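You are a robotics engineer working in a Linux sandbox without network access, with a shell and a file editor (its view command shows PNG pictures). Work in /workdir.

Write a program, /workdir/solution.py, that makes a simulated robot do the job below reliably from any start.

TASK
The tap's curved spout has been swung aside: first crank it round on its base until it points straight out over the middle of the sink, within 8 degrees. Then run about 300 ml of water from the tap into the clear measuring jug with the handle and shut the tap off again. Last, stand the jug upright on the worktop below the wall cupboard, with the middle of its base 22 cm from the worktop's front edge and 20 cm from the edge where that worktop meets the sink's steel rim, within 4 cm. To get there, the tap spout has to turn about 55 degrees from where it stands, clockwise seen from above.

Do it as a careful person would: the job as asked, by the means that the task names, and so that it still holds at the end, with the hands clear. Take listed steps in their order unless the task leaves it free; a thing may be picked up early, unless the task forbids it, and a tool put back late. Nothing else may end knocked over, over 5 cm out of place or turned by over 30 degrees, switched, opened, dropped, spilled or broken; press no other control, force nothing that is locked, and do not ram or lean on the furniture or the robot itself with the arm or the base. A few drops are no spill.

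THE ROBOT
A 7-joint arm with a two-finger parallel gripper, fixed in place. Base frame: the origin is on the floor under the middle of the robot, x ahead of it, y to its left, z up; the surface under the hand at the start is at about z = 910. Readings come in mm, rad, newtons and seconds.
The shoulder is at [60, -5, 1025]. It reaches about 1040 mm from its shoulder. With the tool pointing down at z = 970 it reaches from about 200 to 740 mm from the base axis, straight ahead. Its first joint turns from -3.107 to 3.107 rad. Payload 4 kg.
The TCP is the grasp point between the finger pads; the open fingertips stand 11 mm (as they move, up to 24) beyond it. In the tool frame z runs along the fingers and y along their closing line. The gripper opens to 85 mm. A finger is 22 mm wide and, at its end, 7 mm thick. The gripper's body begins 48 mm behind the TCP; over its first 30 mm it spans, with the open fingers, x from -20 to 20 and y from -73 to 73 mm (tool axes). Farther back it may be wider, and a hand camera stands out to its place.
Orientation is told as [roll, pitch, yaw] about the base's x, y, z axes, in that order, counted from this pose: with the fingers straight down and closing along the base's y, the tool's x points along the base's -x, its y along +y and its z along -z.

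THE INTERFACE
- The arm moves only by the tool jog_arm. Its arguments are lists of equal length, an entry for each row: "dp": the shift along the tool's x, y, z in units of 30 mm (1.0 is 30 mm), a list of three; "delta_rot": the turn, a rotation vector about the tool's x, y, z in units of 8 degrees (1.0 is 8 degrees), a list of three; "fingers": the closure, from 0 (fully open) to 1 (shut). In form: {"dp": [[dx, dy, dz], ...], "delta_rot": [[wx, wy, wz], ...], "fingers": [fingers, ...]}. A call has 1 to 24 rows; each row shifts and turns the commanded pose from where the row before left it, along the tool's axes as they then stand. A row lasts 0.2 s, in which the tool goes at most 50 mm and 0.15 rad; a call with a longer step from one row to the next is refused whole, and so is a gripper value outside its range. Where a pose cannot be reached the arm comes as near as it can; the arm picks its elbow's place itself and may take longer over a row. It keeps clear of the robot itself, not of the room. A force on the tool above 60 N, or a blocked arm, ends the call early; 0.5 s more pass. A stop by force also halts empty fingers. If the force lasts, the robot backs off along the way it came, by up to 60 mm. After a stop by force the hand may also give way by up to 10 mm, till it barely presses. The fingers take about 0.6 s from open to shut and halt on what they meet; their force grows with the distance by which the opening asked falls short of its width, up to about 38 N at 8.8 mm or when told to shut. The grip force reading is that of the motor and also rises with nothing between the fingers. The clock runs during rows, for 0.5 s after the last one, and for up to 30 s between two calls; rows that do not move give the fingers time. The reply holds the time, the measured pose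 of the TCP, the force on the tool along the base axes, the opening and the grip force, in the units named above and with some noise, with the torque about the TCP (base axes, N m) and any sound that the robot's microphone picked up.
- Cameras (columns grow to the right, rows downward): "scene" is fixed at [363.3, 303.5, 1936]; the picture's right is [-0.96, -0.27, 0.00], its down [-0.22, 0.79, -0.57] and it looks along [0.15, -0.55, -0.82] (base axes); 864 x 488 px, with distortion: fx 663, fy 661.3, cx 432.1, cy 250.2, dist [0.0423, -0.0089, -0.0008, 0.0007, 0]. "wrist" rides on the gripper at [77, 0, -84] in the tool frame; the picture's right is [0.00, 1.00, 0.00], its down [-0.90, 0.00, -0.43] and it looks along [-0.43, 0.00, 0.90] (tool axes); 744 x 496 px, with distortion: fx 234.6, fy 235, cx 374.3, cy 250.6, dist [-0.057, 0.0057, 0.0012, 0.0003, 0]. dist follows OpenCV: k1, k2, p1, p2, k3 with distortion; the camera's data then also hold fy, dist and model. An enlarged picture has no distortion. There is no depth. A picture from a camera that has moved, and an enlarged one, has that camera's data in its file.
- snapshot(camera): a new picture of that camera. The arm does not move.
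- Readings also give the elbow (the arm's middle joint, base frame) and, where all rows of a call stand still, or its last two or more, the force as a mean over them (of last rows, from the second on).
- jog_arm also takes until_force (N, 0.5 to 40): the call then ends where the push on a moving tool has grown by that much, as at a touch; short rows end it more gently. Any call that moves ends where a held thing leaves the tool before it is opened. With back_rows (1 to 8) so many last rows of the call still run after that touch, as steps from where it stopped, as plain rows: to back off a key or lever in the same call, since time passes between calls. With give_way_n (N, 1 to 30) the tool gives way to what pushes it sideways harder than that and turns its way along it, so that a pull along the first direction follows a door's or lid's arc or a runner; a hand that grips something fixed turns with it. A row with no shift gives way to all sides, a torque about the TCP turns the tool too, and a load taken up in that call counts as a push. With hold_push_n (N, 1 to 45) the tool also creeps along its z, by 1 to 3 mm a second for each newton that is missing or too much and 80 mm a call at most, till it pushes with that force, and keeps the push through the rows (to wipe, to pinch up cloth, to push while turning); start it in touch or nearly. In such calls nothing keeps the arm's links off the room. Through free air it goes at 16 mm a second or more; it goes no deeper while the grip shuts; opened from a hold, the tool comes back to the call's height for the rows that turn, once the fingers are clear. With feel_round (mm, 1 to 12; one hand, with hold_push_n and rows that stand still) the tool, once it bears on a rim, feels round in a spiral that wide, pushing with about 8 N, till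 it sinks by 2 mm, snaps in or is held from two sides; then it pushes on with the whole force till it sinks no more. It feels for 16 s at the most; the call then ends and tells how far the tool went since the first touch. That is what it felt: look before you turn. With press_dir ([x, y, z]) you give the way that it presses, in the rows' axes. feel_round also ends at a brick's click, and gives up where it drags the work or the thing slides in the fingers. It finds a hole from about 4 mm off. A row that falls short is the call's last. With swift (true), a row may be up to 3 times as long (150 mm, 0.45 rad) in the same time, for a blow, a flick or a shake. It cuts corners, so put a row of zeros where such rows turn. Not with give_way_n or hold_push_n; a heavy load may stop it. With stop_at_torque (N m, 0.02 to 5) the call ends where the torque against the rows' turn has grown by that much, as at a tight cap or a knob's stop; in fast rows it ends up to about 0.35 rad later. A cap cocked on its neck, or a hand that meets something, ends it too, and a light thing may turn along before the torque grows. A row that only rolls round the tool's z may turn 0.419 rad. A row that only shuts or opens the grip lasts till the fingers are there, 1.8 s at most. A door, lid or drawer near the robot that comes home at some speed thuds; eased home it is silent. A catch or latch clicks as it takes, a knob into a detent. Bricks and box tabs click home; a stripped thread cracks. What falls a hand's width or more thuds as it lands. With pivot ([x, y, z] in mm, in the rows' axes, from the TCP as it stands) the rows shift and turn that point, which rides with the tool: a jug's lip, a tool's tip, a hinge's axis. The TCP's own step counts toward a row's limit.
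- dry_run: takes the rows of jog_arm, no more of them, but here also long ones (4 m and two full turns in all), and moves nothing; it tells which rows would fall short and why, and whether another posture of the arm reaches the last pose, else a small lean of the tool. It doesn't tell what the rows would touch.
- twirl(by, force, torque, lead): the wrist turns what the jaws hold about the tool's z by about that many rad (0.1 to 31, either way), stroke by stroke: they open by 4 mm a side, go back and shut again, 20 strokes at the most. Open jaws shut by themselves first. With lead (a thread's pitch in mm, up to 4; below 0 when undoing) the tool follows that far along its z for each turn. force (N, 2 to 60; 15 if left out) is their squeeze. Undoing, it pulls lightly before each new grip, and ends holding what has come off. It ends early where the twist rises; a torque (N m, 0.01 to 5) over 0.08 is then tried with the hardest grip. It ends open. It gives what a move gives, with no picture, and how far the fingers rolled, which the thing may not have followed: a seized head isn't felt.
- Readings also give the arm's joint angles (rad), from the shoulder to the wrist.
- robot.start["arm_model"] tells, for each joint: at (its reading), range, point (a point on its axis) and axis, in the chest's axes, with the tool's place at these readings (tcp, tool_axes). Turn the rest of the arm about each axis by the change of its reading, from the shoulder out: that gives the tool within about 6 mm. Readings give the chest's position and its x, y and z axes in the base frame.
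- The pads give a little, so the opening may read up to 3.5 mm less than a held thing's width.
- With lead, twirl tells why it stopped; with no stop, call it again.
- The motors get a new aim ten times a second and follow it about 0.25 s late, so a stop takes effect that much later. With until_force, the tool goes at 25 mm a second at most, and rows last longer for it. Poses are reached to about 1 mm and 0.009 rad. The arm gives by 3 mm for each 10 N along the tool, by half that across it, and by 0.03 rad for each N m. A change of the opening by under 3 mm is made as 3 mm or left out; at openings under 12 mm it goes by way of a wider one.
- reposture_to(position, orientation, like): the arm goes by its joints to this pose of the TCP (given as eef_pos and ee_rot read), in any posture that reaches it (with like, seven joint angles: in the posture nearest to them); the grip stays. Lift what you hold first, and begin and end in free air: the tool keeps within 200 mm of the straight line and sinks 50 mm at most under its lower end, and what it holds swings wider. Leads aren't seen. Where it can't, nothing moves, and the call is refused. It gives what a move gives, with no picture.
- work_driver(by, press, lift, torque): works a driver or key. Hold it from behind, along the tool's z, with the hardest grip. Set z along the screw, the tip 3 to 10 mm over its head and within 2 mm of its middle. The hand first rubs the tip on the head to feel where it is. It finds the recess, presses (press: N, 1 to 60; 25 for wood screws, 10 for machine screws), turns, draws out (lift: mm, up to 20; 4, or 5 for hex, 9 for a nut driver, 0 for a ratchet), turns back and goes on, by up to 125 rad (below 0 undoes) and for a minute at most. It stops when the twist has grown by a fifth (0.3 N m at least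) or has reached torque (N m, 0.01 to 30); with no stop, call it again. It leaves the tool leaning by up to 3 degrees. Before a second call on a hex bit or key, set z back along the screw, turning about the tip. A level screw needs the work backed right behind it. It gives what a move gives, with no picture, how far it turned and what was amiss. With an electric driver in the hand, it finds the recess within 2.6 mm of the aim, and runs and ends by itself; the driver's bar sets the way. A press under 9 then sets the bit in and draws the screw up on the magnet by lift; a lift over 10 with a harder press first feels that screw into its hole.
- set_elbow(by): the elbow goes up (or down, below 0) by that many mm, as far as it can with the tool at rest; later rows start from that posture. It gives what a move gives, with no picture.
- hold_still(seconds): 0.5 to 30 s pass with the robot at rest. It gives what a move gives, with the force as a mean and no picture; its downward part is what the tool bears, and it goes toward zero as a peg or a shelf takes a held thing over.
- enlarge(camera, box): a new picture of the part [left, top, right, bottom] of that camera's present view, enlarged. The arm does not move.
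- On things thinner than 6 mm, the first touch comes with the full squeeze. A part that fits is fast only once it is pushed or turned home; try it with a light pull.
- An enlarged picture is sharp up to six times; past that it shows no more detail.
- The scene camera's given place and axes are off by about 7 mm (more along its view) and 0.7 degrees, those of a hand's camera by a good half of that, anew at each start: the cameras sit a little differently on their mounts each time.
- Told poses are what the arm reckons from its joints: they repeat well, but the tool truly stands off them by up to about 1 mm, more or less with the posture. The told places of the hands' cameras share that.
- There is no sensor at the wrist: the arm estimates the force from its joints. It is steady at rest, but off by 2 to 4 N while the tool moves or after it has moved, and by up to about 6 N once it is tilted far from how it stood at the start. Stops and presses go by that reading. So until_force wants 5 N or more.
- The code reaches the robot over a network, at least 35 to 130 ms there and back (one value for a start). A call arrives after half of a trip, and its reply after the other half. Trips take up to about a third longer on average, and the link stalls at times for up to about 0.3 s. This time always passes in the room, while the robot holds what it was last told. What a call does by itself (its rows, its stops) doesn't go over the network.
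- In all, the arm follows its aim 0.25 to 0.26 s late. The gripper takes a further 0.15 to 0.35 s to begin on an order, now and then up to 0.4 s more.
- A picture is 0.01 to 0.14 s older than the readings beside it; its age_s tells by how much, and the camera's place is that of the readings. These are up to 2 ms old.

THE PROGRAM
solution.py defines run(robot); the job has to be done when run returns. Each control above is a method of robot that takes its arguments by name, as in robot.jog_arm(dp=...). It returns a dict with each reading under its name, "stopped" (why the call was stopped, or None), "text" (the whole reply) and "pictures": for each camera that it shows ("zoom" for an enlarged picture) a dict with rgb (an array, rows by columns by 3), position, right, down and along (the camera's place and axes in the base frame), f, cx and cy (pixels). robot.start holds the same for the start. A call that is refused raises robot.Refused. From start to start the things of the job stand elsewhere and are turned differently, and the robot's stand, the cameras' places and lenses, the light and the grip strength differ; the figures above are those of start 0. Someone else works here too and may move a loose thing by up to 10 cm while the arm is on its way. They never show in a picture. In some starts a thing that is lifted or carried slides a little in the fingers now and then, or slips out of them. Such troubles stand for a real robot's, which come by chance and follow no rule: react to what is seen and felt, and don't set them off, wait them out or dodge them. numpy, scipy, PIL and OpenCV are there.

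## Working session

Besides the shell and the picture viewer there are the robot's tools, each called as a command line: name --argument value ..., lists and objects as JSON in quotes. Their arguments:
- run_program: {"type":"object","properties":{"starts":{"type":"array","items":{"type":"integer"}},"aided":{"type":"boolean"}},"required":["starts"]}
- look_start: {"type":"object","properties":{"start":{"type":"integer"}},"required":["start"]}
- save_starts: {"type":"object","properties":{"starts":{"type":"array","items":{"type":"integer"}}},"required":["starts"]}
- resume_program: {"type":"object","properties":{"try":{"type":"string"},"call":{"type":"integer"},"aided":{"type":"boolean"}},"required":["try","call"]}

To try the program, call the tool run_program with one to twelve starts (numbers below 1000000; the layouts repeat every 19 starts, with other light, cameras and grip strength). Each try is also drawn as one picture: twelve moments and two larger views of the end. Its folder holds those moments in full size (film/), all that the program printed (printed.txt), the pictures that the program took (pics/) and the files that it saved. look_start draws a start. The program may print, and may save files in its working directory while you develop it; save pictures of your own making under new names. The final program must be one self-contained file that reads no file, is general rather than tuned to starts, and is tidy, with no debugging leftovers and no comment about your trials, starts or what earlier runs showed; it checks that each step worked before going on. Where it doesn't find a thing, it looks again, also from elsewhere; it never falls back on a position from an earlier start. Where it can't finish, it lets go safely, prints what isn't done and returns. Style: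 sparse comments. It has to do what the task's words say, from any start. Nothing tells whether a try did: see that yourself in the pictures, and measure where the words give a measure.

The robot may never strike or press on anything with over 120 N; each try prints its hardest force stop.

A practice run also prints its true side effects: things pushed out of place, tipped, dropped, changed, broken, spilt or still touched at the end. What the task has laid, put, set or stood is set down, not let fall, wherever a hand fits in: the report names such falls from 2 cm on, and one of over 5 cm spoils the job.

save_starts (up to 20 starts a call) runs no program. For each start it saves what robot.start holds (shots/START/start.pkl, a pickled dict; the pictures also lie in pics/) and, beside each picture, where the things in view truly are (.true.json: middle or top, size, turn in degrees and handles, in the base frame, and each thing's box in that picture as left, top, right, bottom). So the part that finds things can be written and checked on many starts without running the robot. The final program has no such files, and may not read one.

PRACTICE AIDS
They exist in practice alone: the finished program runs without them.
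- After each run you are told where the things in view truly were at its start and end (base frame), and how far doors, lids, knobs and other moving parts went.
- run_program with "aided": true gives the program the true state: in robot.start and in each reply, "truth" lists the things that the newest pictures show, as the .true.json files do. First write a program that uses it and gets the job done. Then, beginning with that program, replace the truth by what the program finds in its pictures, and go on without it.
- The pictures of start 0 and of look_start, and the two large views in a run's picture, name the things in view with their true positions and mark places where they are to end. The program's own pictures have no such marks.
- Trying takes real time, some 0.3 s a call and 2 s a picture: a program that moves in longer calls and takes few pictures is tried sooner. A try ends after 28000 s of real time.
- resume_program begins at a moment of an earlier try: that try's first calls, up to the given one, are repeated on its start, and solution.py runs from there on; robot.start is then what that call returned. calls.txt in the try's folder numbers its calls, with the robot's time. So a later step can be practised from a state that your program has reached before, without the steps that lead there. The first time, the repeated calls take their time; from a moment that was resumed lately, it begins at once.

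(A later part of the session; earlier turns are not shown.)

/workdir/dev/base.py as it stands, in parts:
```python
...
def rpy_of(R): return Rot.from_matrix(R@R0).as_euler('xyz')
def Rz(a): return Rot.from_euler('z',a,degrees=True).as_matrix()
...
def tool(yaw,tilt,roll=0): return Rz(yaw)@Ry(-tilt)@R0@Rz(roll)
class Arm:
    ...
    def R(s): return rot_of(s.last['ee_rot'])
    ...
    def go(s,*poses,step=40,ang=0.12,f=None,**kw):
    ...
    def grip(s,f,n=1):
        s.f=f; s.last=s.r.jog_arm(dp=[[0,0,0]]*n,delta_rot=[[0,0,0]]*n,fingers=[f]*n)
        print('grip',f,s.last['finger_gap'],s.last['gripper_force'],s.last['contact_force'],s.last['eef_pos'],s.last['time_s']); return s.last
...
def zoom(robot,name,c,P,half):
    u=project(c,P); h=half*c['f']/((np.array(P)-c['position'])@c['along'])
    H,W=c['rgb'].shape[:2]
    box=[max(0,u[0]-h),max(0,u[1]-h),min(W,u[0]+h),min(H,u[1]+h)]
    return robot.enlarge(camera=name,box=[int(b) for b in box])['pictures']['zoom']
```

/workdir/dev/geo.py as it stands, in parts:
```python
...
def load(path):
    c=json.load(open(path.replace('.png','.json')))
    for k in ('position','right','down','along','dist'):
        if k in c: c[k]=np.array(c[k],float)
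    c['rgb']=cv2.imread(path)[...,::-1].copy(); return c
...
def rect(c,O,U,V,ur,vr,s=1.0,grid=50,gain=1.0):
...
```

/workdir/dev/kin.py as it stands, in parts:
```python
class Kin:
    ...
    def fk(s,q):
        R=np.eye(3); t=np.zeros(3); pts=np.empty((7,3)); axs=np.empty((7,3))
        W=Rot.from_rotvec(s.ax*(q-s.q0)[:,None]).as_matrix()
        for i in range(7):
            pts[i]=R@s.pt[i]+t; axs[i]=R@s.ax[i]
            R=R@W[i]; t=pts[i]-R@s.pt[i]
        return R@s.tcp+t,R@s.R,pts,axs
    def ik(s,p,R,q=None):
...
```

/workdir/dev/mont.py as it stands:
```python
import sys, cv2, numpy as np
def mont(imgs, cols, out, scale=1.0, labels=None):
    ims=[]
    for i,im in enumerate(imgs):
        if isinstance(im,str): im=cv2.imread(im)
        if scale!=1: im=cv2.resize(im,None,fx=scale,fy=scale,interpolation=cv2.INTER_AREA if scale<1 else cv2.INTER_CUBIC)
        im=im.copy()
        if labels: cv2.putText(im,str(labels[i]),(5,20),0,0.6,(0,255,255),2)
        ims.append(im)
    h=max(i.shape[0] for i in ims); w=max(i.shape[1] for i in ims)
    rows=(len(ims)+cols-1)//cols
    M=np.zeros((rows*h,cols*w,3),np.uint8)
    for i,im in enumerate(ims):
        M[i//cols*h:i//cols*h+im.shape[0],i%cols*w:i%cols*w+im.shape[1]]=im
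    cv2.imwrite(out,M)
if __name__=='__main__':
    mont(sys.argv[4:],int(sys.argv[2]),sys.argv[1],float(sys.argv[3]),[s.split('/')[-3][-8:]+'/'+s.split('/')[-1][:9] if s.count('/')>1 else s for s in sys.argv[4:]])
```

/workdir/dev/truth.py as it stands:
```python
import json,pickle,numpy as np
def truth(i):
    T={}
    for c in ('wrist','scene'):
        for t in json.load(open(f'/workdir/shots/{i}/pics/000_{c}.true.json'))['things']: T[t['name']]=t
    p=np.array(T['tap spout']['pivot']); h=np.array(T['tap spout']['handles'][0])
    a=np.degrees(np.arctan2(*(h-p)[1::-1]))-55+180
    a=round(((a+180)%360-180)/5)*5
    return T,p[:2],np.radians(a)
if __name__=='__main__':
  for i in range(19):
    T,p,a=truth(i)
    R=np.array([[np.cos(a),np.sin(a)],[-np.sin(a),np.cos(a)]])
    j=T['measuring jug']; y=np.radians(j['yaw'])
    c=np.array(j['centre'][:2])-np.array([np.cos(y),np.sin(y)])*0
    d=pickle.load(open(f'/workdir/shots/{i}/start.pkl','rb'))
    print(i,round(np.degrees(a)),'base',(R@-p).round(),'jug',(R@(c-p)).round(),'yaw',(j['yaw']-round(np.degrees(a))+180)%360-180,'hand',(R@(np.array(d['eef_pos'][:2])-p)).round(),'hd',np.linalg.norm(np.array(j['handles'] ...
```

View /workdir/view/a.png

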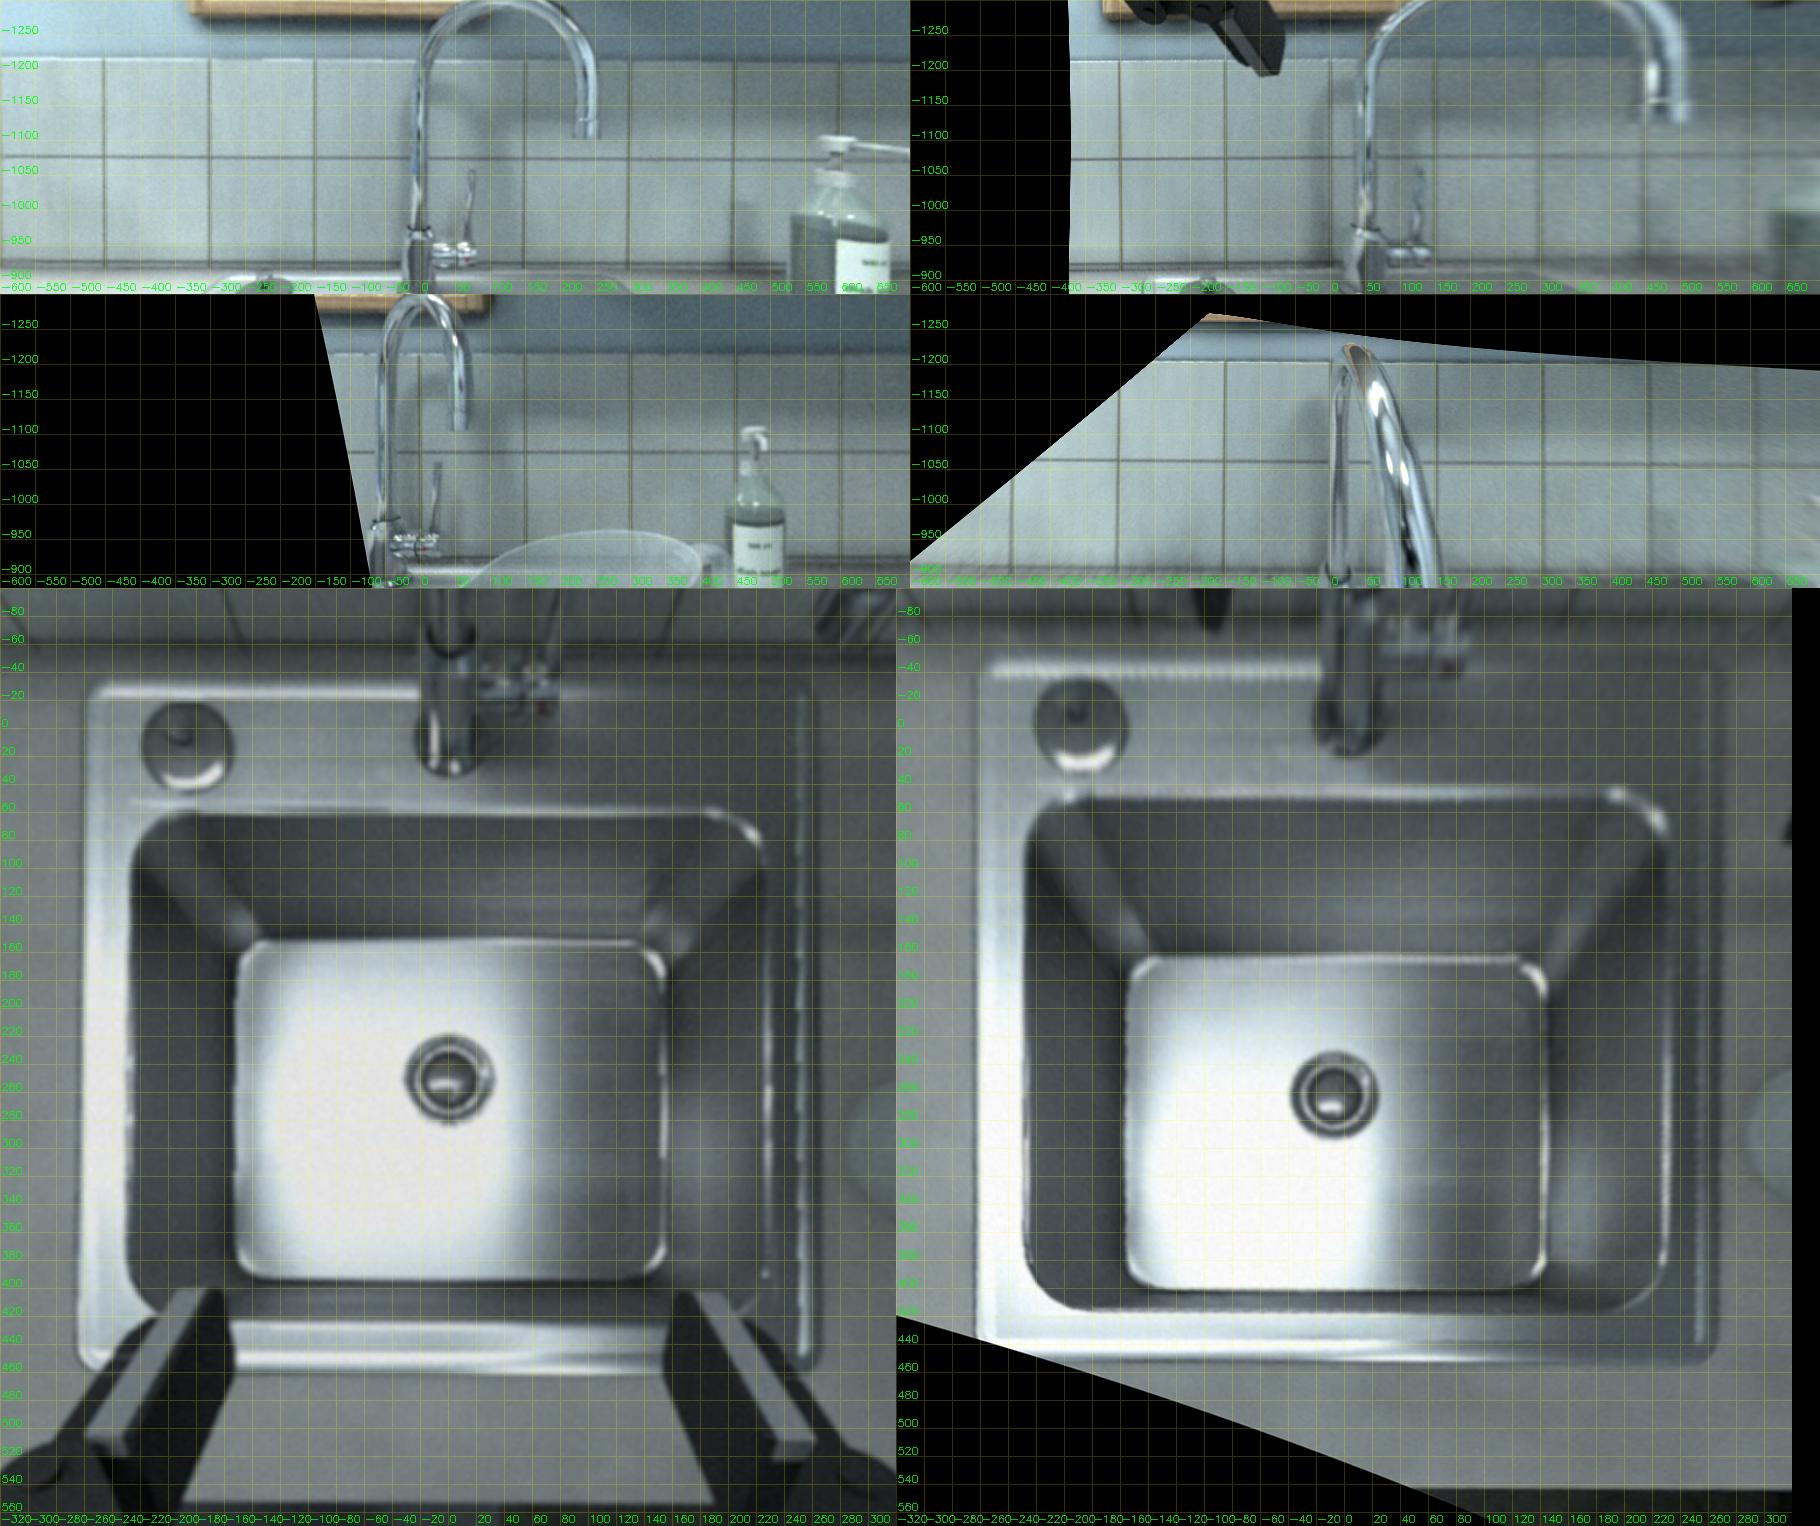

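```bash
cd /workdir/dev; cat > t6.py <<'E'
def run(robot):
    A=Arm(robot); K=Kin(robot.start); S=robot.start['pictures']['scene']; out=[]
    p=np.array([350,-200,1250.]); R=tool(-10,40,180); q=K.ik(p,R)
    A.last=robot.reposture_to(position=p.tolist(),orientation=rpy_of(R).tolist(),like=q.tolist())
    v=S['position']-(p-100*R[:,2]); v/=np.linalg.norm(v)
    z=R[:,2]-v*(v@R[:,2]); z/=np.linalg.norm(z); y=v*np.sign(v@R[:,1]); R=np.c_[np.cross(y,z),y,z]
    for Q,f in ((R,0.55),(R@Rz(90),0.55),(R@Rz(90),1)):
        A.go((p,Q),f=f); A.grip(f)
        out.append((zoom(robot,'scene',S,p-150*z,150),A.p,A.R))
    pickle.dump(out,open('shots.pkl','wb'))
E
cat base.py kin.py t6.py > ../solution.py
```

```text
(no output)
```

run_program --starts '[0]' --aided true

```text
start 0: the program ran to its end; ended at 20 s after 10 calls; force stops 0; side effects: none; picture: runs/011_start0/film.png
truly, at the start (base frame, mm): tap spout middle [733.0, -144.0, 1182.0], turned to 55.0 degrees (shut 0.0, open 60.0); measuring jug middle [492.0, -425.0, 982.0], turned -53.0 degrees; right sink unit worktop top [538.0, -752.0, 910.0], turned -90.0 degrees
truly, at the end (base frame, mm): tap spout middle [733.0, -144.0, 1182.0], turned to 55.0 degrees (shut 0.0, open 60.0); measuring jug middle [492.0, -425.0, 982.0], turned -53.0 degrees; right sink unit worktop top [538.0, -752.0, 910.0], turned -90.0 degrees
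truly, parts that move: tap spout turns from 0 (shut) to 60 (open) degrees: 55 at the start, 55 to 55 on the way, 55 at the end
go [ 350. -200. 1250.] err [ 0.2 -0.1  0.1] [0.002 0.001 0.005] F [0.8, -0.6, -1.7] T [0.08, -0.32, -0.25] gap 38.5 t 12.9 [-1.152, -0.014, 0.347, 1.838, -1.114, 1.733, 0.935]
grip 0.55 38.5 0.1 [0.6, -0.5, -1.5] [350.3, -200.2, 1250.0] 13.7
go [ 350. -200. 1250.] err [ 0.1  0.2 -0.1] [ 0.001 -0.006  0.005] F [2.2, 2.4, 0.8] T [-0.46, 0.05, -0.33] gap 38.5 t 17.2 [-1.131, -0.017, 0.365, 1.838, -1.11, 1.728, -0.639]
grip 0.55 38.5 0.1 [2.6, 2.0, 1.0] [349.9, -199.7, 1250.0] 18.0
go [ 350. -200. 1250.] err [0.  0.1 0.2] [ 0.003 -0.004  0.003] F [2.0, 0.6, 0.0] T [-0.27, -0.1, -0.14] gap 0.0 t 19.5 [-1.131, -0.016, 0.365, 1.836, -1.11, 1.731, -0.641]
grip 1 0.0 30.1 [2.0, 0.7, 0.0] [350.0, -199.9, 1250.2] 20.3
```

```bash
cd /workdir/dev; cat > m6.py <<'E'
from geo import *
from mont import mont
o=pickle.load(open('/workdir/runs/011_start0/shots.pkl','rb'))
ims=[rect(c,p,R[:,2],R[:,0 if i==0 else 1],(-400,50),(-125,125),1.4,grid=25,gain=1.5) for i,(c,p,R) in enumerate(o)]
mont(ims,3,'/workdir/view/a.png')
E
python3 m6.py
```

```text
(no output)
```

View /workdir/view/a.png

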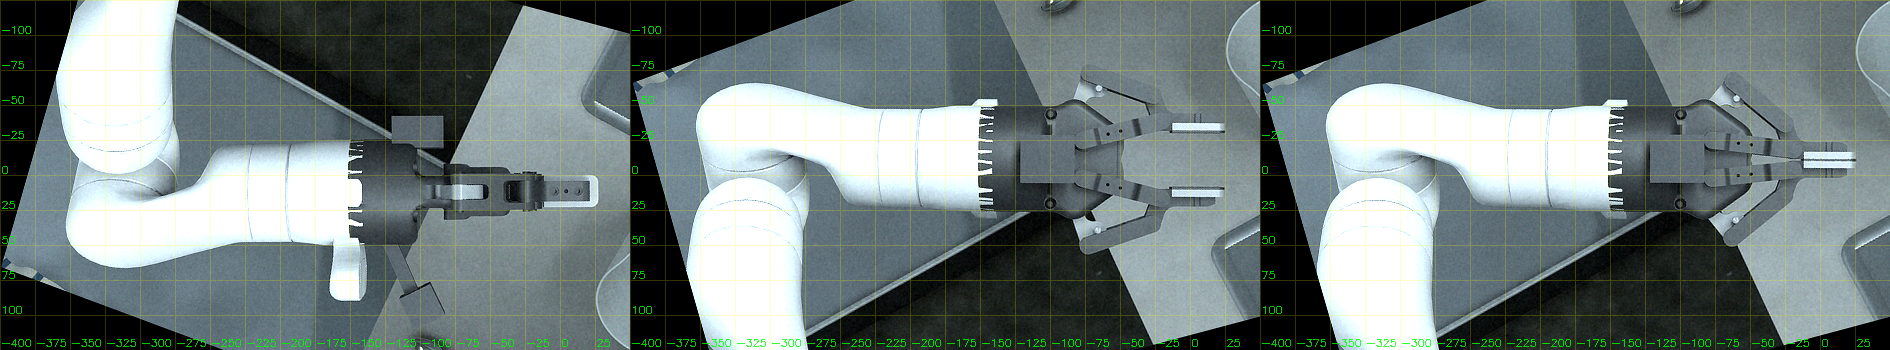

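```bash
mkdir -p /workdir/dev/src; cd /workdir/dev/src; cat > 00_head.py <<'E'
"""Turn the tap's spout over the sink, run 300 ml into the measuring jug, and stand the jug on the worktop.

Places are in mm in the kitchen frame: origin under the tap's axis, x towards the wall, y to the left, z up.
The frame is found in the pictures. Angles are in degrees, except for joints and rotation vectors.
"""
import cv2
import numpy as np
from scipy.ndimage import gaussian_filter1d
from scipy.optimize import least_squares
from scipy.spatial.transform import Rotation

# The sink unit
TOP_Z, SINK_Z = 910.0, 740.0
FRONT_X, WALL_X = -548.0, 65.0
RIM_X, RIM_Y = (-457.0, 45.0), 268.0
BOWL_X, BOWL_Y = (-420.0, -52.0), 226.0
DRAIN_X, DRAIN_R = -202.0, 45.0
TILE, TILE_JOINT_Z, TILE_TOP_Z = 150.0, 1068.0, 1210.0
CUPBOARD = [((-225, -930, 1380), (70, -125, 2200)), ((-262, -595, 1380), (-220, -445, 1570))]

# The tap
SPOUT_REACH, SPOUT_R, BEND_Z, OUTLET_Z = 190.0, 11.0, 1167.0, 1119.0
LEVER_PIVOT, LEVER_GRIP, LEVER_LEAN = np.array([0, 0, 962.0]), np.array([0, -65.0, 88.0]), 3.5

# The jug
JUG_H, JUG_R, JUG_LIP, JUG_HANDLE = 144.0, 58.5, 12.5, 101.0

# The job
GOAL = np.array([FRONT_X + 220, -RIM_Y - 200])
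WANTED_ML = 300.0


class Trouble(Exception):
    """A step could not be done."""


def turn(axis, degrees):
    return Rotation.from_euler(axis, degrees, degrees=True).as_matrix()


def rotvec(matrix):
    return Rotation.from_matrix(matrix).as_rotvec()


def wrap(degrees):
    return (degrees + 180) % 360 - 180


def polar(degrees):
    a = np.radians(degrees)
    return np.stack([np.cos(a), np.sin(a), np.zeros_like(a)], -1)


def unit(v):
    return v / np.linalg.norm(v, axis=-1, keepdims=True)

E
cat > 10_see.py <<'E'

class Frame:
    """Where the kitchen lies in the robot's base frame, and how the hand camera sits on its mount."""

    def __init__(self, x=0.0, y=0.0, yaw=0.0):
        self.set(np.r_[x, y, 0, yaw, np.zeros(6)])

    def set(self, values):
        self.values = np.array(values, float)
        self.origin, self.axes = self.values[:3], turn('z', self.values[3])
        self.shift, self.twist = self.values[4:7], turn('xyz', self.values[7:])

    def inward(self, p, R):
        return self.axes.T @ (p - self.origin), self.axes.T @ R

    def outward(self, p, R):
        return self.axes @ p + self.origin, self.axes @ R


class View:
    """A picture of the hand camera, wide or enlarged."""

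    def __init__(self, picture, frame):
        self.frame, self.rgb = frame, np.asarray(picture['rgb'])
        self.position = np.array(picture['position'], float)
        self.axes = np.array([picture['right'], picture['down'], picture['along']], float).T
        self.focal = np.array([picture['f'], picture.get('fy', picture['f'])])
        self.centre = np.array([picture['cx'], picture['cy']])
        self.dist = picture.get('dist', np.zeros(5))
        self.size = np.array(self.rgb.shape[1::-1])
        self.log = np.log(self.rgb.astype(np.float32).mean(2) + 8)

    def pose(self):
        return self.frame.inward(self.position + self.axes @ self.frame.shift, self.axes @ self.frame.twist)

    def rays(self, points):
        p, R = self.pose()
        local = (np.asarray(points, float) - p) @ R
        return local[..., :2] / np.maximum(local[..., 2:], 1e-3)

    def project(self, points):
        x, y = np.moveaxis(np.clip(self.rays(points), -2.5, 2.5), -1, 0)
        k1, k2, p1, p2, k3 = self.dist
        r2 = x * x + y * y
        gain = 1 + r2 * (k1 + r2 * (k2 + r2 * k3))
        bent = [x * gain + 2 * p1 * x * y + p2 * (r2 + 2 * x * x), y * gain + p1 * (r2 + 2 * y * y) + 2 * p2 * x * y]
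        return np.stack(bent, -1) * self.focal + self.centre

    def shows(self, points, margin=3):
        """Which points fall inside the picture and clear of the gripper."""
        x, y = np.moveaxis(self.rays(points), -1, 0)
        pixels = self.project(points)
        inside = np.all((pixels > margin) & (pixels < self.size - 1 - margin), -1)
        return inside & (y < 0.13 + np.maximum(0, np.abs(x) - 0.6) * 0.5)

    def sample(self, pixels, image=None):
        pixels = np.asarray(pixels, np.float32)
        image = self.log if image is None else image
        return cv2.remap(image, pixels[..., 0], pixels[..., 1], cv2.INTER_LINEAR, borderMode=cv2.BORDER_REPLICATE)

    def plan(self, xs, ys, z):
        """The picture laid onto a level plane (rows along x), and where it is valid."""
        points = np.stack(np.broadcast_arrays(xs[:, None], ys[None, :], z), -1)
        pixels = self.project(points)
        step = np.median(np.linalg.norm(np.diff(pixels, axis=0), axis=-1))
        smooth = cv2.GaussianBlur(self.log, (0, 0), float(np.clip(0.4 * step, 0.3, 4)))
        return self.sample(pixels, smooth), self.shows(points)

    def trace(self, points, tangents, kind, window, width=1.0):
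        """Search across an expected line for a 'dark' or 'bright' line or a 'step' in brightness.

        Returns the pixels found, the line's normals in the picture and the contrast there.
        """
        pixels = self.project(points)
        along = unit(self.project(points + tangents) - pixels + 1e-9)
        normal = along[:, ::-1] * [1, -1]
        pad = int(6 * width)
        across = np.arange(-int(2 * window) - pad, int(2 * window) + pad + 1) * 0.5
        profile = np.mean([self.sample((pixels + k * width * along)[:, None] + across[:, None] * normal[:, None])
                           for k in range(-3, 4)], 0)
        profile -= profile.mean(1, keepdims=True)
        sigma = 2 * width
        if kind == 'step':
            response = np.abs(gaussian_filter1d(profile, sigma, order=1)) * sigma
        else:
            response = gaussian_filter1d(profile, sigma, order=2) * sigma ** 2 * (1 if kind == 'dark' else -1)
        rows, best = np.arange(len(pixels)), pad + response[:, pad:-pad].argmax(1)
        left, peak, right = (response[rows, best + k] for k in (-1, 0, 1))
        is_peak = (peak > left) & (peak >= right)
        offset = across[best] + np.where(is_peak, 0.25 * (right - left) / (2 * peak - left - right + 1e-12), 0)
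        return pixels + offset[:, None] * normal, normal, np.where(is_peak, peak, 0)


def segment(a, b, spacing=15.0):
    a, b = np.array(a, float), np.array(b, float)
    points = np.linspace(a, b, int(np.linalg.norm(b - a) / spacing) + 1)
    return points, np.tile(unit(b - a), (len(points), 1))


def kitchen_lines():
    """The edges by which the kitchen is located: (kind, points, tangents)."""
    z = TOP_Z + 2
    ring = np.arange(0, 360, 12.0)
    lines = [('step', *segment((FRONT_X, -900, TOP_Z), (FRONT_X, 800, TOP_Z))),
             ('step', [DRAIN_X, 0, SINK_Z] + DRAIN_R * polar(ring), polar(ring + 90)),
             ('dark', *segment((WALL_X, -750, TILE_JOINT_Z), (WALL_X, 750, TILE_JOINT_Z))),
             ('step', *segment((WALL_X, -750, TILE_TOP_Z), (WALL_X, 750, TILE_TOP_Z)))]
    lines += [('dark', *segment((WALL_X, k * TILE, 940), (WALL_X, k * TILE, 1195))) for k in range(-5, 6) if k]
    lines += [('step', *segment((x, 50 - BOWL_Y, z), (x, BOWL_Y - 50, z))) for x in BOWL_X]
    lines += [('step', *segment((BOWL_X[0] + 50, y, z), (BOWL_X[1] - 50, y, z))) for y in (-BOWL_Y, BOWL_Y)]
    return lines


def find_kitchen(picture, around):
    """Rough frame from one picture: the worktop's front edge, the sink's rim and its bowl, laid over a plan view."""
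    cell, half = 5.0, 220
    axis = np.arange(-half, half + 1) * cell
    plan, valid = View(picture, Frame(*around)).plan(axis, axis, TOP_Z)
    plan = cv2.GaussianBlur(plan, (0, 0), 0.8)
    valid = cv2.erode(valid.astype(np.float32), np.ones((5, 5)))
    gradient = np.dstack([cv2.Sobel(plan, cv2.CV_32F, *d) / 8 * valid for d in ((0, 1), (1, 0))])
    edges = [(0, FRONT_X, 0, 1000), (0, RIM_X[0], 0, 500), (0, BOWL_X[0], 0, 380), (0, BOWL_X[1], 0, 380)]
    edges += [(1, np.mean(xs), side * y, np.ptp(xs) - 60)
              for xs, y in ((RIM_X, RIM_Y), (BOWL_X, BOWL_Y)) for side in (-1, 1)]
    best = (0, None)
    for yaw in np.arange(-180, 180, 1.5):
        R = turn('z', yaw)[:2, :2]
        warp = cv2.getRotationMatrix2D((half, half), -yaw, 1)
        across = np.abs(cv2.warpAffine(gradient, warp, plan.shape) @ R.astype(np.float32))
        score = np.zeros_like(plan)
        for way, x, y, length in edges:
            clean = np.maximum(across[..., way] - 2 * across[..., 1 - way], 0)
            strength = cv2.dilate(clean / (clean + 0.025), np.ones((3, 3)))
            n = int(length / cell) | 1
            line = cv2.blur(strength, (1, n) if way else (n, 1), borderType=cv2.BORDER_CONSTANT)
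            score += np.roll(line, (-round(x / cell), -round(y / cell)), (0, 1)) / len(edges)
        i, j = np.unravel_index(score.argmax(), score.shape)
        if score[i, j] > best[0]:
            best = (score[i, j], Frame(*(around + R @ [axis[i], axis[j]]), yaw))
    return best


def refine_frame(frame, views, windows):
    """Fit the kitchen's place and the camera's mount to the views; returns the share of edge points that agree."""
    spread = np.array([1e3, 1e3, 3, 1e2, 4, 4, 4, 0.4, 0.4, 0.4])
    prior = np.r_[frame.values[:2], 0, frame.values[3], np.zeros(6)]
    for window in windows:
        found, expected = [], 0
        for view in views:
            parts = []
            for kind, points, tangents in kitchen_lines():
                seen = view.shows(points, window + 4) & (np.linalg.norm(points - view.pose()[0], axis=1) < 800)
                if seen.any():
                    pixels, normals, contrast = view.trace(points[seen], tangents[seen], kind, window)
                    parts.append(np.c_[points[seen], pixels, normals][contrast > 0.012])
                    expected += seen.sum()
            if parts:
                found.append((view, np.vstack(parts)))
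        if not found:
            return 0.0

        def misses(values):
            frame.set(values)
            return np.concatenate([((v.project(m[:, :3]) - m[:, 3:5]) * m[:, 5:]).sum(1) for v, m in found])

        def residuals(values):
            miss, soft = misses(values), max(0.5, window / 5)
            return np.r_[np.sign(miss) * np.sqrt(np.log1p((miss / soft) ** 2)) * 0.5, (values - prior) / spread]

        miss = misses(least_squares(residuals, frame.values, x_scale=np.minimum(spread, 4), max_nfev=25).x)
    return np.sum(np.abs(miss) < 1.2) / expected

E
cd ..; cat > lib.py <<'E'
import glob,types,sys
src=''.join(open(f).read() for f in sorted(glob.glob('/workdir/dev/src/[0-8]*.py')))
S=types.ModuleType('S'); exec(compile(src,'S','exec'),S.__dict__)
E
cat > e1.py <<'E'
from lib import S
from truth import truth
import pickle,numpy as np,time,sys
for i in map(int,sys.argv[1:]):
    d=pickle.load(open(f'/workdir/shots/{i}/start.pkl','rb')); T,p,a=truth(i); t=time.time()
    sc,F=S.find_kitchen(d['pictures']['wrist'],np.array(d['eef_pos'][:2]))
    e0=F.values[[0,1,3]]-[*p,np.degrees(a)]
    q=S.refine_frame(F,[S.View(d['pictures']['wrist'],F)],(8,4,2.5))
    print(i,round(sc,2),e0.round(1),round(q,2),(F.values-[*p,0,np.degrees(a),0,0,0,0,0,0]).round(1),round(time.time()-t,1))
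E
python3 e1.py $(seq 0 18)
```

```text
0 0.47 [ 2.4 -5.7  0. ] 0.84 [ 1.8 -3.7  0.1 -0.1  0.  -0.1  0.2  0.2 -0.2 -0.1] 2.6
1 0.42 [-752.7 -669.6 -178.5] 0.42 [-7.465e+02 -6.787e+02 -2.000e+00 -1.798e+02 -0.000e+00  1.600e+00
 -3.300e+00  0.000e+00 -1.000e-01 -0.000e+00] 2.7
2 0.49 [-8.  -2.9  0. ] 0.91 [-4.2  4.4 -0.8  0.3  0.   0.6 -1.2 -0.4 -0.2 -0.1] 2.9
3 0.56 [-4.9 -4.2  0. ] 0.85 [-0.1 -5.5 -1.1  0.1  0.   0.8 -1.8 -0.3  0.1  0.1] 2.6
4 0.51 [ 5.2 -8.7  0. ] 0.75 [ 4.3 -0.2  0.   0.   0.  -0.   0.1 -0.1  0.4  0.2] 3.0
5 0.47 [-6.5 -0.7  0. ] 0.84 [-0.8  2.6  0.8  0.2  0.  -0.6  1.3 -0.1 -0.  -0. ] 3.4
6 0.43 [-745.  -669.3 -178.5] 0.39 [-7.417e+02 -6.837e+02 -2.100e+00 -1.802e+02  0.000e+00  1.600e+00
 -3.400e+00 -3.000e-01 -2.000e-01 -1.000e-01] 2.9
7 0.48 [-2.9 -7.7  0. ] 0.81 [-2.5 -0.5 -0.7  0.3  0.   0.6 -1.2 -0.2  0.2  0.1] 2.9
8 0.55 [-6.8 -3.9  0. ] 0.83 [ 0.3 -3.3 -1.6 -0.1 -0.   1.2 -2.5 -0.2 -0.  -0. ] 2.9
9 0.47 [-0.3  3.7  0. ] 0.78 [-1.8  0.2  0.1  0.   0.  -0.1  0.1 -0.1 -0.4 -0.2] 2.6
10 0.53 [ 2.8 -8.8  0. ] 0.81 [ 5.8 -8.4  1.6 -0.6  0.  -1.2  2.5 -0.2  0.   0. ] 2.5
11 0.53 [-8.3 -4.7  0. ] 0.83 [-4.8  0.8 -0.1  0.3  0.   0.1 -0.2  0.3 -0.  -0. ] 2.8
12 0.42 [-998.5 -242.  -180. ] 0.43 [-1.0075e+03 -2.4260e+02  2.7000e+00 -1.8090e+02 -0.0000e+00 -2.1000e+00
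  4.4000e+00  2.0000e-01 -1.0000e-01 -1.0000e-01] 2.6
13 0.51 [ 3.2 -1.7 -1.5] 0.66 [ 1.2 -1.8  1.  -0.6  0.  -0.8  1.6 -0.3 -0.1 -0.1] 2.5
14 0.51 [-12.4  -9.7   0. ] 0.84 [-6.  -5.3  0.   0.2 -0.  -0.   0.1 -0.3 -0.1 -0.1] 2.4
15 0.56 [-1.7  1.4  0. ] 0.71 [-6.7  3.6 -0.1 -0.2  0.   0.1 -0.1 -0.1 -0.1 -0. ] 2.5
16 0.52 [-6.1  0.3  0. ] 0.75 [-8.8  3.2 -0.3 -0.  -0.   0.2 -0.4 -0.1  0.   0. ] 2.6
17 0.49 [-1.7 -6.   0. ] 0.85 [ 3.1 -1.2 -1.4  0.5 -0.   1.  -2.2  0.1  0.1  0. ] 2.5
18 0.49 [-2.  -2.9  0. ] 0.84 [-1.2 -4.7 -0.9 -0.1 -0.   0.7 -1.4 -0.  -0.2 -0.1] 2.6
```

```bash
cd /workdir/dev/src; python3 - <<'E'
s=open('10_see.py').read()
s=s.replace("""        i, j = np.unravel_index(score.argmax(), score.shape)
""","""        score[-(R.T @ around)[0] - axis > FRONT_X] = 0  # the robot stands before the worktop
        i, j = np.unravel_index(score.argmax(), score.shape)
""")
s=s.replace("""    def __init__(self, picture, frame):
        self.frame, self.rgb = frame, np.asarray(picture['rgb'])""","""    def __init__(self, picture, frame, gap=85.0):
        self.frame, self.gap, self.rgb = frame, gap, np.asarray(picture['rgb'])""")
s=s.replace("""        return inside & (y < 0.13 + np.maximum(0, np.abs(x) - 0.6) * 0.5)
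""","""        beside = y < 0.11 + 0.62 * np.maximum(0, np.abs(x) - 0.03 - self.gap / 220)
        between = (np.abs(x) < self.gap / 260 - 0.04) & (y < 0.6)
        return inside & (beside | between)
""")
open('10_see.py','w').write(s)
E
cat > 30_arm.py <<'E'

DOWN = np.diag([-1.0, 1, -1])
ROW_S = 0.2
FULL_GAP = 85.0
SHOULDER, UPPER_ARM, FOREARM, HAND_LENGTH = np.array([60.0, 0, 1025]), 421.0, 314.0, 310.0

# Balls (x, y, z, radius) in the tool frame that cover the gripper, its camera and the wrist
HAND = np.array([(0, 0, 5, 20), (0, 25, -30, 18), (0, -25, -30, 18), (0, 45, -65, 22), (0, -45, -65, 22),
                 (0, 0, -75, 28), (0, 0, -110, 42), (0, 0, -150, 42), (0, 0, -195, 40), (0, 0, -240, 42),
                 (0, 0, -280, 52), (0, 0, -312, 60), (75, 0, -99, 22), (60, 24, -152, 24), (60, -24, -152, 24),
                 (-42, 0, -102, 26)], float)

# Boxes to stay out of: wall, worktop round the bowl, bowl floor, cupboard, and the things kept along the walls
ROOM = np.array([((WALL_X, -2000, 0), (200, 2000, 2500)),
                 ((FRONT_X, -2000, 0), (BOWL_X[0] + 5, 2000, TOP_Z)), ((BOWL_X[1] - 5, -2000, 0), (200, 2000, TOP_Z)),
                 ((FRONT_X, -2000, 0), (200, 5 - BOWL_Y, TOP_Z)), ((FRONT_X, BOWL_Y - 5, 0), (200, 2000, TOP_Z)),
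                 ((FRONT_X, -2000, 0), (200, 2000, SINK_Z)), *CUPBOARD,
                 ((-105, -2000, 0), (200, -410, 1130)), ((FRONT_X, -2000, 0), (200, -800, 1030)),
                 ((-2000, -2000, 0), (200, -1000, 2500)), ((-25, -75, 0), (25, 25, 1000))], float)


def hand(yaw, tilt):
    """Tool axes with the fingers tilted forward from straight down and the camera on the far side."""
    return turn('z', yaw) @ turn('y', -tilt) @ DOWN @ turn('z', 180)


def backed(pose, distance):
    return pose[0] - distance * pose[1][:, 2], pose[1]


def raised(pose, height):
    return pose[0] + [0, 0, height], pose[1]


def spout_line(angle):
    """Points along the middle of the spout, from its foot to its outlet."""
    bend = np.radians(np.arange(0, 181, 7.5))
    r = np.r_[np.zeros(13), SPOUT_REACH / 2 * (1 - np.cos(bend)), np.full(4, SPOUT_REACH)]
    z = np.r_[np.linspace(1000, BEND_Z, 14)[:-1], BEND_Z + SPOUT_REACH / 2 * np.sin(bend),
              np.linspace(BEND_Z, OUTLET_Z, 5)[1:]]
    return r[:, None] * polar(180 + angle) + z[:, None] * [0, 0, 1]


def clearance(pose, spout):
    """Least distance of the hand from the room and from the spout."""
    balls = pose[0] + HAND[:, :3] @ pose[1].T
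    outside = np.maximum(np.maximum(ROOM[:, 0] - balls[:, None], balls[:, None] - ROOM[:, 1]), 0)
    to_spout = np.linalg.norm(balls[:, None] - spout, axis=2).min(1) - SPOUT_R
    return (np.minimum(np.linalg.norm(outside, axis=2).min(1), to_spout) - HAND[:, 3]).min()


def between(start, end, share):
    return start[0] + share * (end[0] - start[0]), start[1] @ Rotation.from_rotvec(
        share * rotvec(start[1].T @ end[1])).as_matrix()


class Arm:
    """Moves the tool between poses (place, axes) of the kitchen frame."""

    def __init__(self, robot, frame):
        self.robot, self.frame, self.now = robot, frame, robot.start
        self.aim = self.measured()
        self.closure = 1 - min(self.gap / FULL_GAP, 1)

    @property
    def gap(self):
        return self.now['finger_gap']

    @property
    def force(self):
        return self.frame.axes.T @ self.now['contact_force']

    def measured(self):
        return np.array(self.now['eef_pos'], float), turn('xyz', np.degrees(self.now['ee_rot'])) @ DOWN

    def pose(self):
        return self.frame.inward(*self.measured())

    def posture(self, pose):
        """Shoulder-to-wrist distance and the wrist's bend (rad) with the elbow up."""
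        p, R = self.frame.outward(*pose)
        span = p - HAND_LENGTH * R[:, 2] - SHOULDER
        distance = np.linalg.norm(span)
        lift = np.arccos(np.clip((distance ** 2 + UPPER_ARM ** 2 - FOREARM ** 2) / (2 * distance * UPPER_ARM), -1, 1))
        pitch = np.arcsin(span[2] / distance) + lift
        elbow = UPPER_ARM * np.r_[np.cos(pitch) * unit(span[:2]), np.sin(pitch)]
        return distance, np.arccos(np.clip(unit(span - elbow) @ R[:, 2], -1, 1))

    def follow(self, poses, **options):
        """One row for each pose. Returns False if the arm was stopped or fell short."""
        for first in range(0, len(poses), 24):
            shifts, turns = [], []
            for pose in poses[first:first + 24]:
                (p, R), self.aim = self.aim, self.frame.outward(*pose)
                shifts.append((R.T @ (self.aim[0] - p) / 30).tolist())
                turns.append((np.degrees(rotvec(R.T @ self.aim[1])) / 8).tolist())
            aim, self.aim = self.aim, self.measured()
            self.now = self.robot.jog_arm(dp=shifts, delta_rot=turns, fingers=[self.closure] * len(shifts), **options)
            p, R = self.aim = self.measured()
            if self.now['stopped'] or np.linalg.norm(p - aim[0]) > 14 or np.linalg.norm(rotvec(R.T @ aim[1])) > 0.1:
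                return False
            self.aim = aim
        return True

    def move(self, *poses, speed=170.0, spin=32.0, **options):
        """Straight lines through the poses, slowing at each (mm/s, degrees/s)."""
        rows, last = [], self.frame.inward(*self.aim)
        for pose in poses:
            seconds = max(np.linalg.norm(pose[0] - last[0]) / speed,
                          np.degrees(np.linalg.norm(rotvec(last[1].T @ pose[1]))) / spin)
            count = int(np.ceil(seconds / ROW_S)) + 1
            steps = np.minimum(1, np.minimum(np.arange(count), np.arange(count)[::-1]) + 0.5)
            rows += [between(last, pose, share) for share in np.cumsum(steps) / steps.sum()]
            last = pose
        return self.follow(rows, **options)

    def go(self, *poses, **options):
        if not self.move(*poses, **options):
            raise Trouble('the arm did not get through: %s' % (self.now['stopped'] or 'out of reach'))

    def set_gap(self, gap):
        self.closure = 1 - gap / FULL_GAP
        self.now = self.robot.jog_arm(dp=[[0, 0, 0]], delta_rot=[[0, 0, 0]], fingers=[self.closure])
        if self.now['stopped']:
            self.aim = self.measured()
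        return self.gap

    def reposture(self, pose):
        """Go to the pose by the joints, ending with the elbow up and the wrist in the middle of its range."""
        p, R = self.frame.outward(*pose)
        x, y, _ = p - HAND_LENGTH * R[:, 2] - SHOULDER
        self.now = self.robot.reposture_to(position=p.tolist(), like=[np.arctan2(y, x), -0.1, 0, 1.5, 0, 1.3, 0],
                                           orientation=Rotation.from_matrix(R @ DOWN).as_euler('xyz').tolist())
        self.aim = self.measured()
        if self.now['stopped']:
            raise Trouble('the arm was stopped: %s' % self.now['stopped'])

    def look(self):
        return View(self.robot.snapshot(camera='wrist')['pictures']['wrist'], self.frame, self.gap)

    def enlarge(self, view, points):
        pixels = view.project(points)
        low, high = np.maximum(pixels.min(0) - 4, 0), np.minimum(pixels.max(0) + 4, view.size)
        picture = self.robot.enlarge(camera='wrist', box=[int(v) for v in (*low, *high)])['pictures']['zoom']
        return View(picture, self.frame, self.gap)

E
cd ..; cat > e2.py <<'E'
from lib import S
from truth import truth
import pickle,numpy as np
from scipy.spatial.transform import Rotation as Rot
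exec(open('kin.py').read())
for i in range(19):
    d=pickle.load(open(f'/workdir/shots/{i}/start.pkl','rb')); T,p,a=truth(i); F=S.Frame(*p,np.degrees(a)); K=Kin(d)
    out=[]
    for tgt in ((np.array([-400,0,1250.]),S.hand(0,25)),):
        P,R=F.outward(*tgt); q=K.ik(P,R); q0=np.array(d['joint angles'])
        c=[];dev=[]
        for s in np.linspace(0,1,30):
            x,Q,pts,_=K.fk(q0+s*(q-q0)); c.append(S.clearance(F.inward(x,Q),S.spout_line(55))); dev.append(np.linalg.norm(x-(np.array(d['eef_pos'])*(1-s)+P*s)))
        print(i,q.round(2),round(min(c)),round(max(dev)))
E
python3 e2.py
```

```text
0 [-0.41 -0.23  0.    1.49 -0.17  1.48  0.39] 148 12
1 [ 0.63 -0.11  0.    1.4  -0.06  1.42  0.15] 173 17
2 [-0.41 -0.23  0.    1.49 -0.17  1.48  0.39] 148 10
3 [-0.41 -0.23 -0.    1.49 -0.17  1.48  0.39] 173 35
4 [ 0.63 -0.11  0.    1.4  -0.06  1.42  0.15] 173 7
5 [-0.33 -0.12  0.    1.41 -0.14  1.44  0.32] 155 21
6 [ 0.5   0.04  0.    1.26 -0.12  1.43  0.28] 173 16
7 [ 0.45 -0.08  0.    1.37 -0.14  1.43  0.32] 173 7
8 [-0.41 -0.23 -0.    1.49 -0.17  1.48  0.39] 149 17
9 [ 0.63 -0.11  0.    1.4  -0.06  1.42  0.15] 173 6
10 [-0.17 -0.26 -0.    1.51 -0.07  1.46  0.16] 173 40
11 [-0.17 -0.26 -0.    1.51 -0.07  1.46  0.16] 173 40
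12 [-0.41 -0.23  0.    1.49 -0.17  1.48  0.39] 147 30
13 [ 0.66  0.01  0.    1.29 -0.05  1.41  0.12] 173 40
14 [-0.41 -0.23  0.    1.49 -0.17  1.48  0.39] 148 13
15 [ 0.63 -0.11  0.    1.39 -0.06  1.42  0.15] 173 41
16 [ 0.66  0.01  0.    1.29 -0.05  1.41  0.12] 173 56
17 [ 0.46 -0.09  0.    1.38  0.19  1.46 -0.45] 160 44
18 [ 0.63 -0.11  0.    1.4  -0.06  1.42  0.15] 173 5
```

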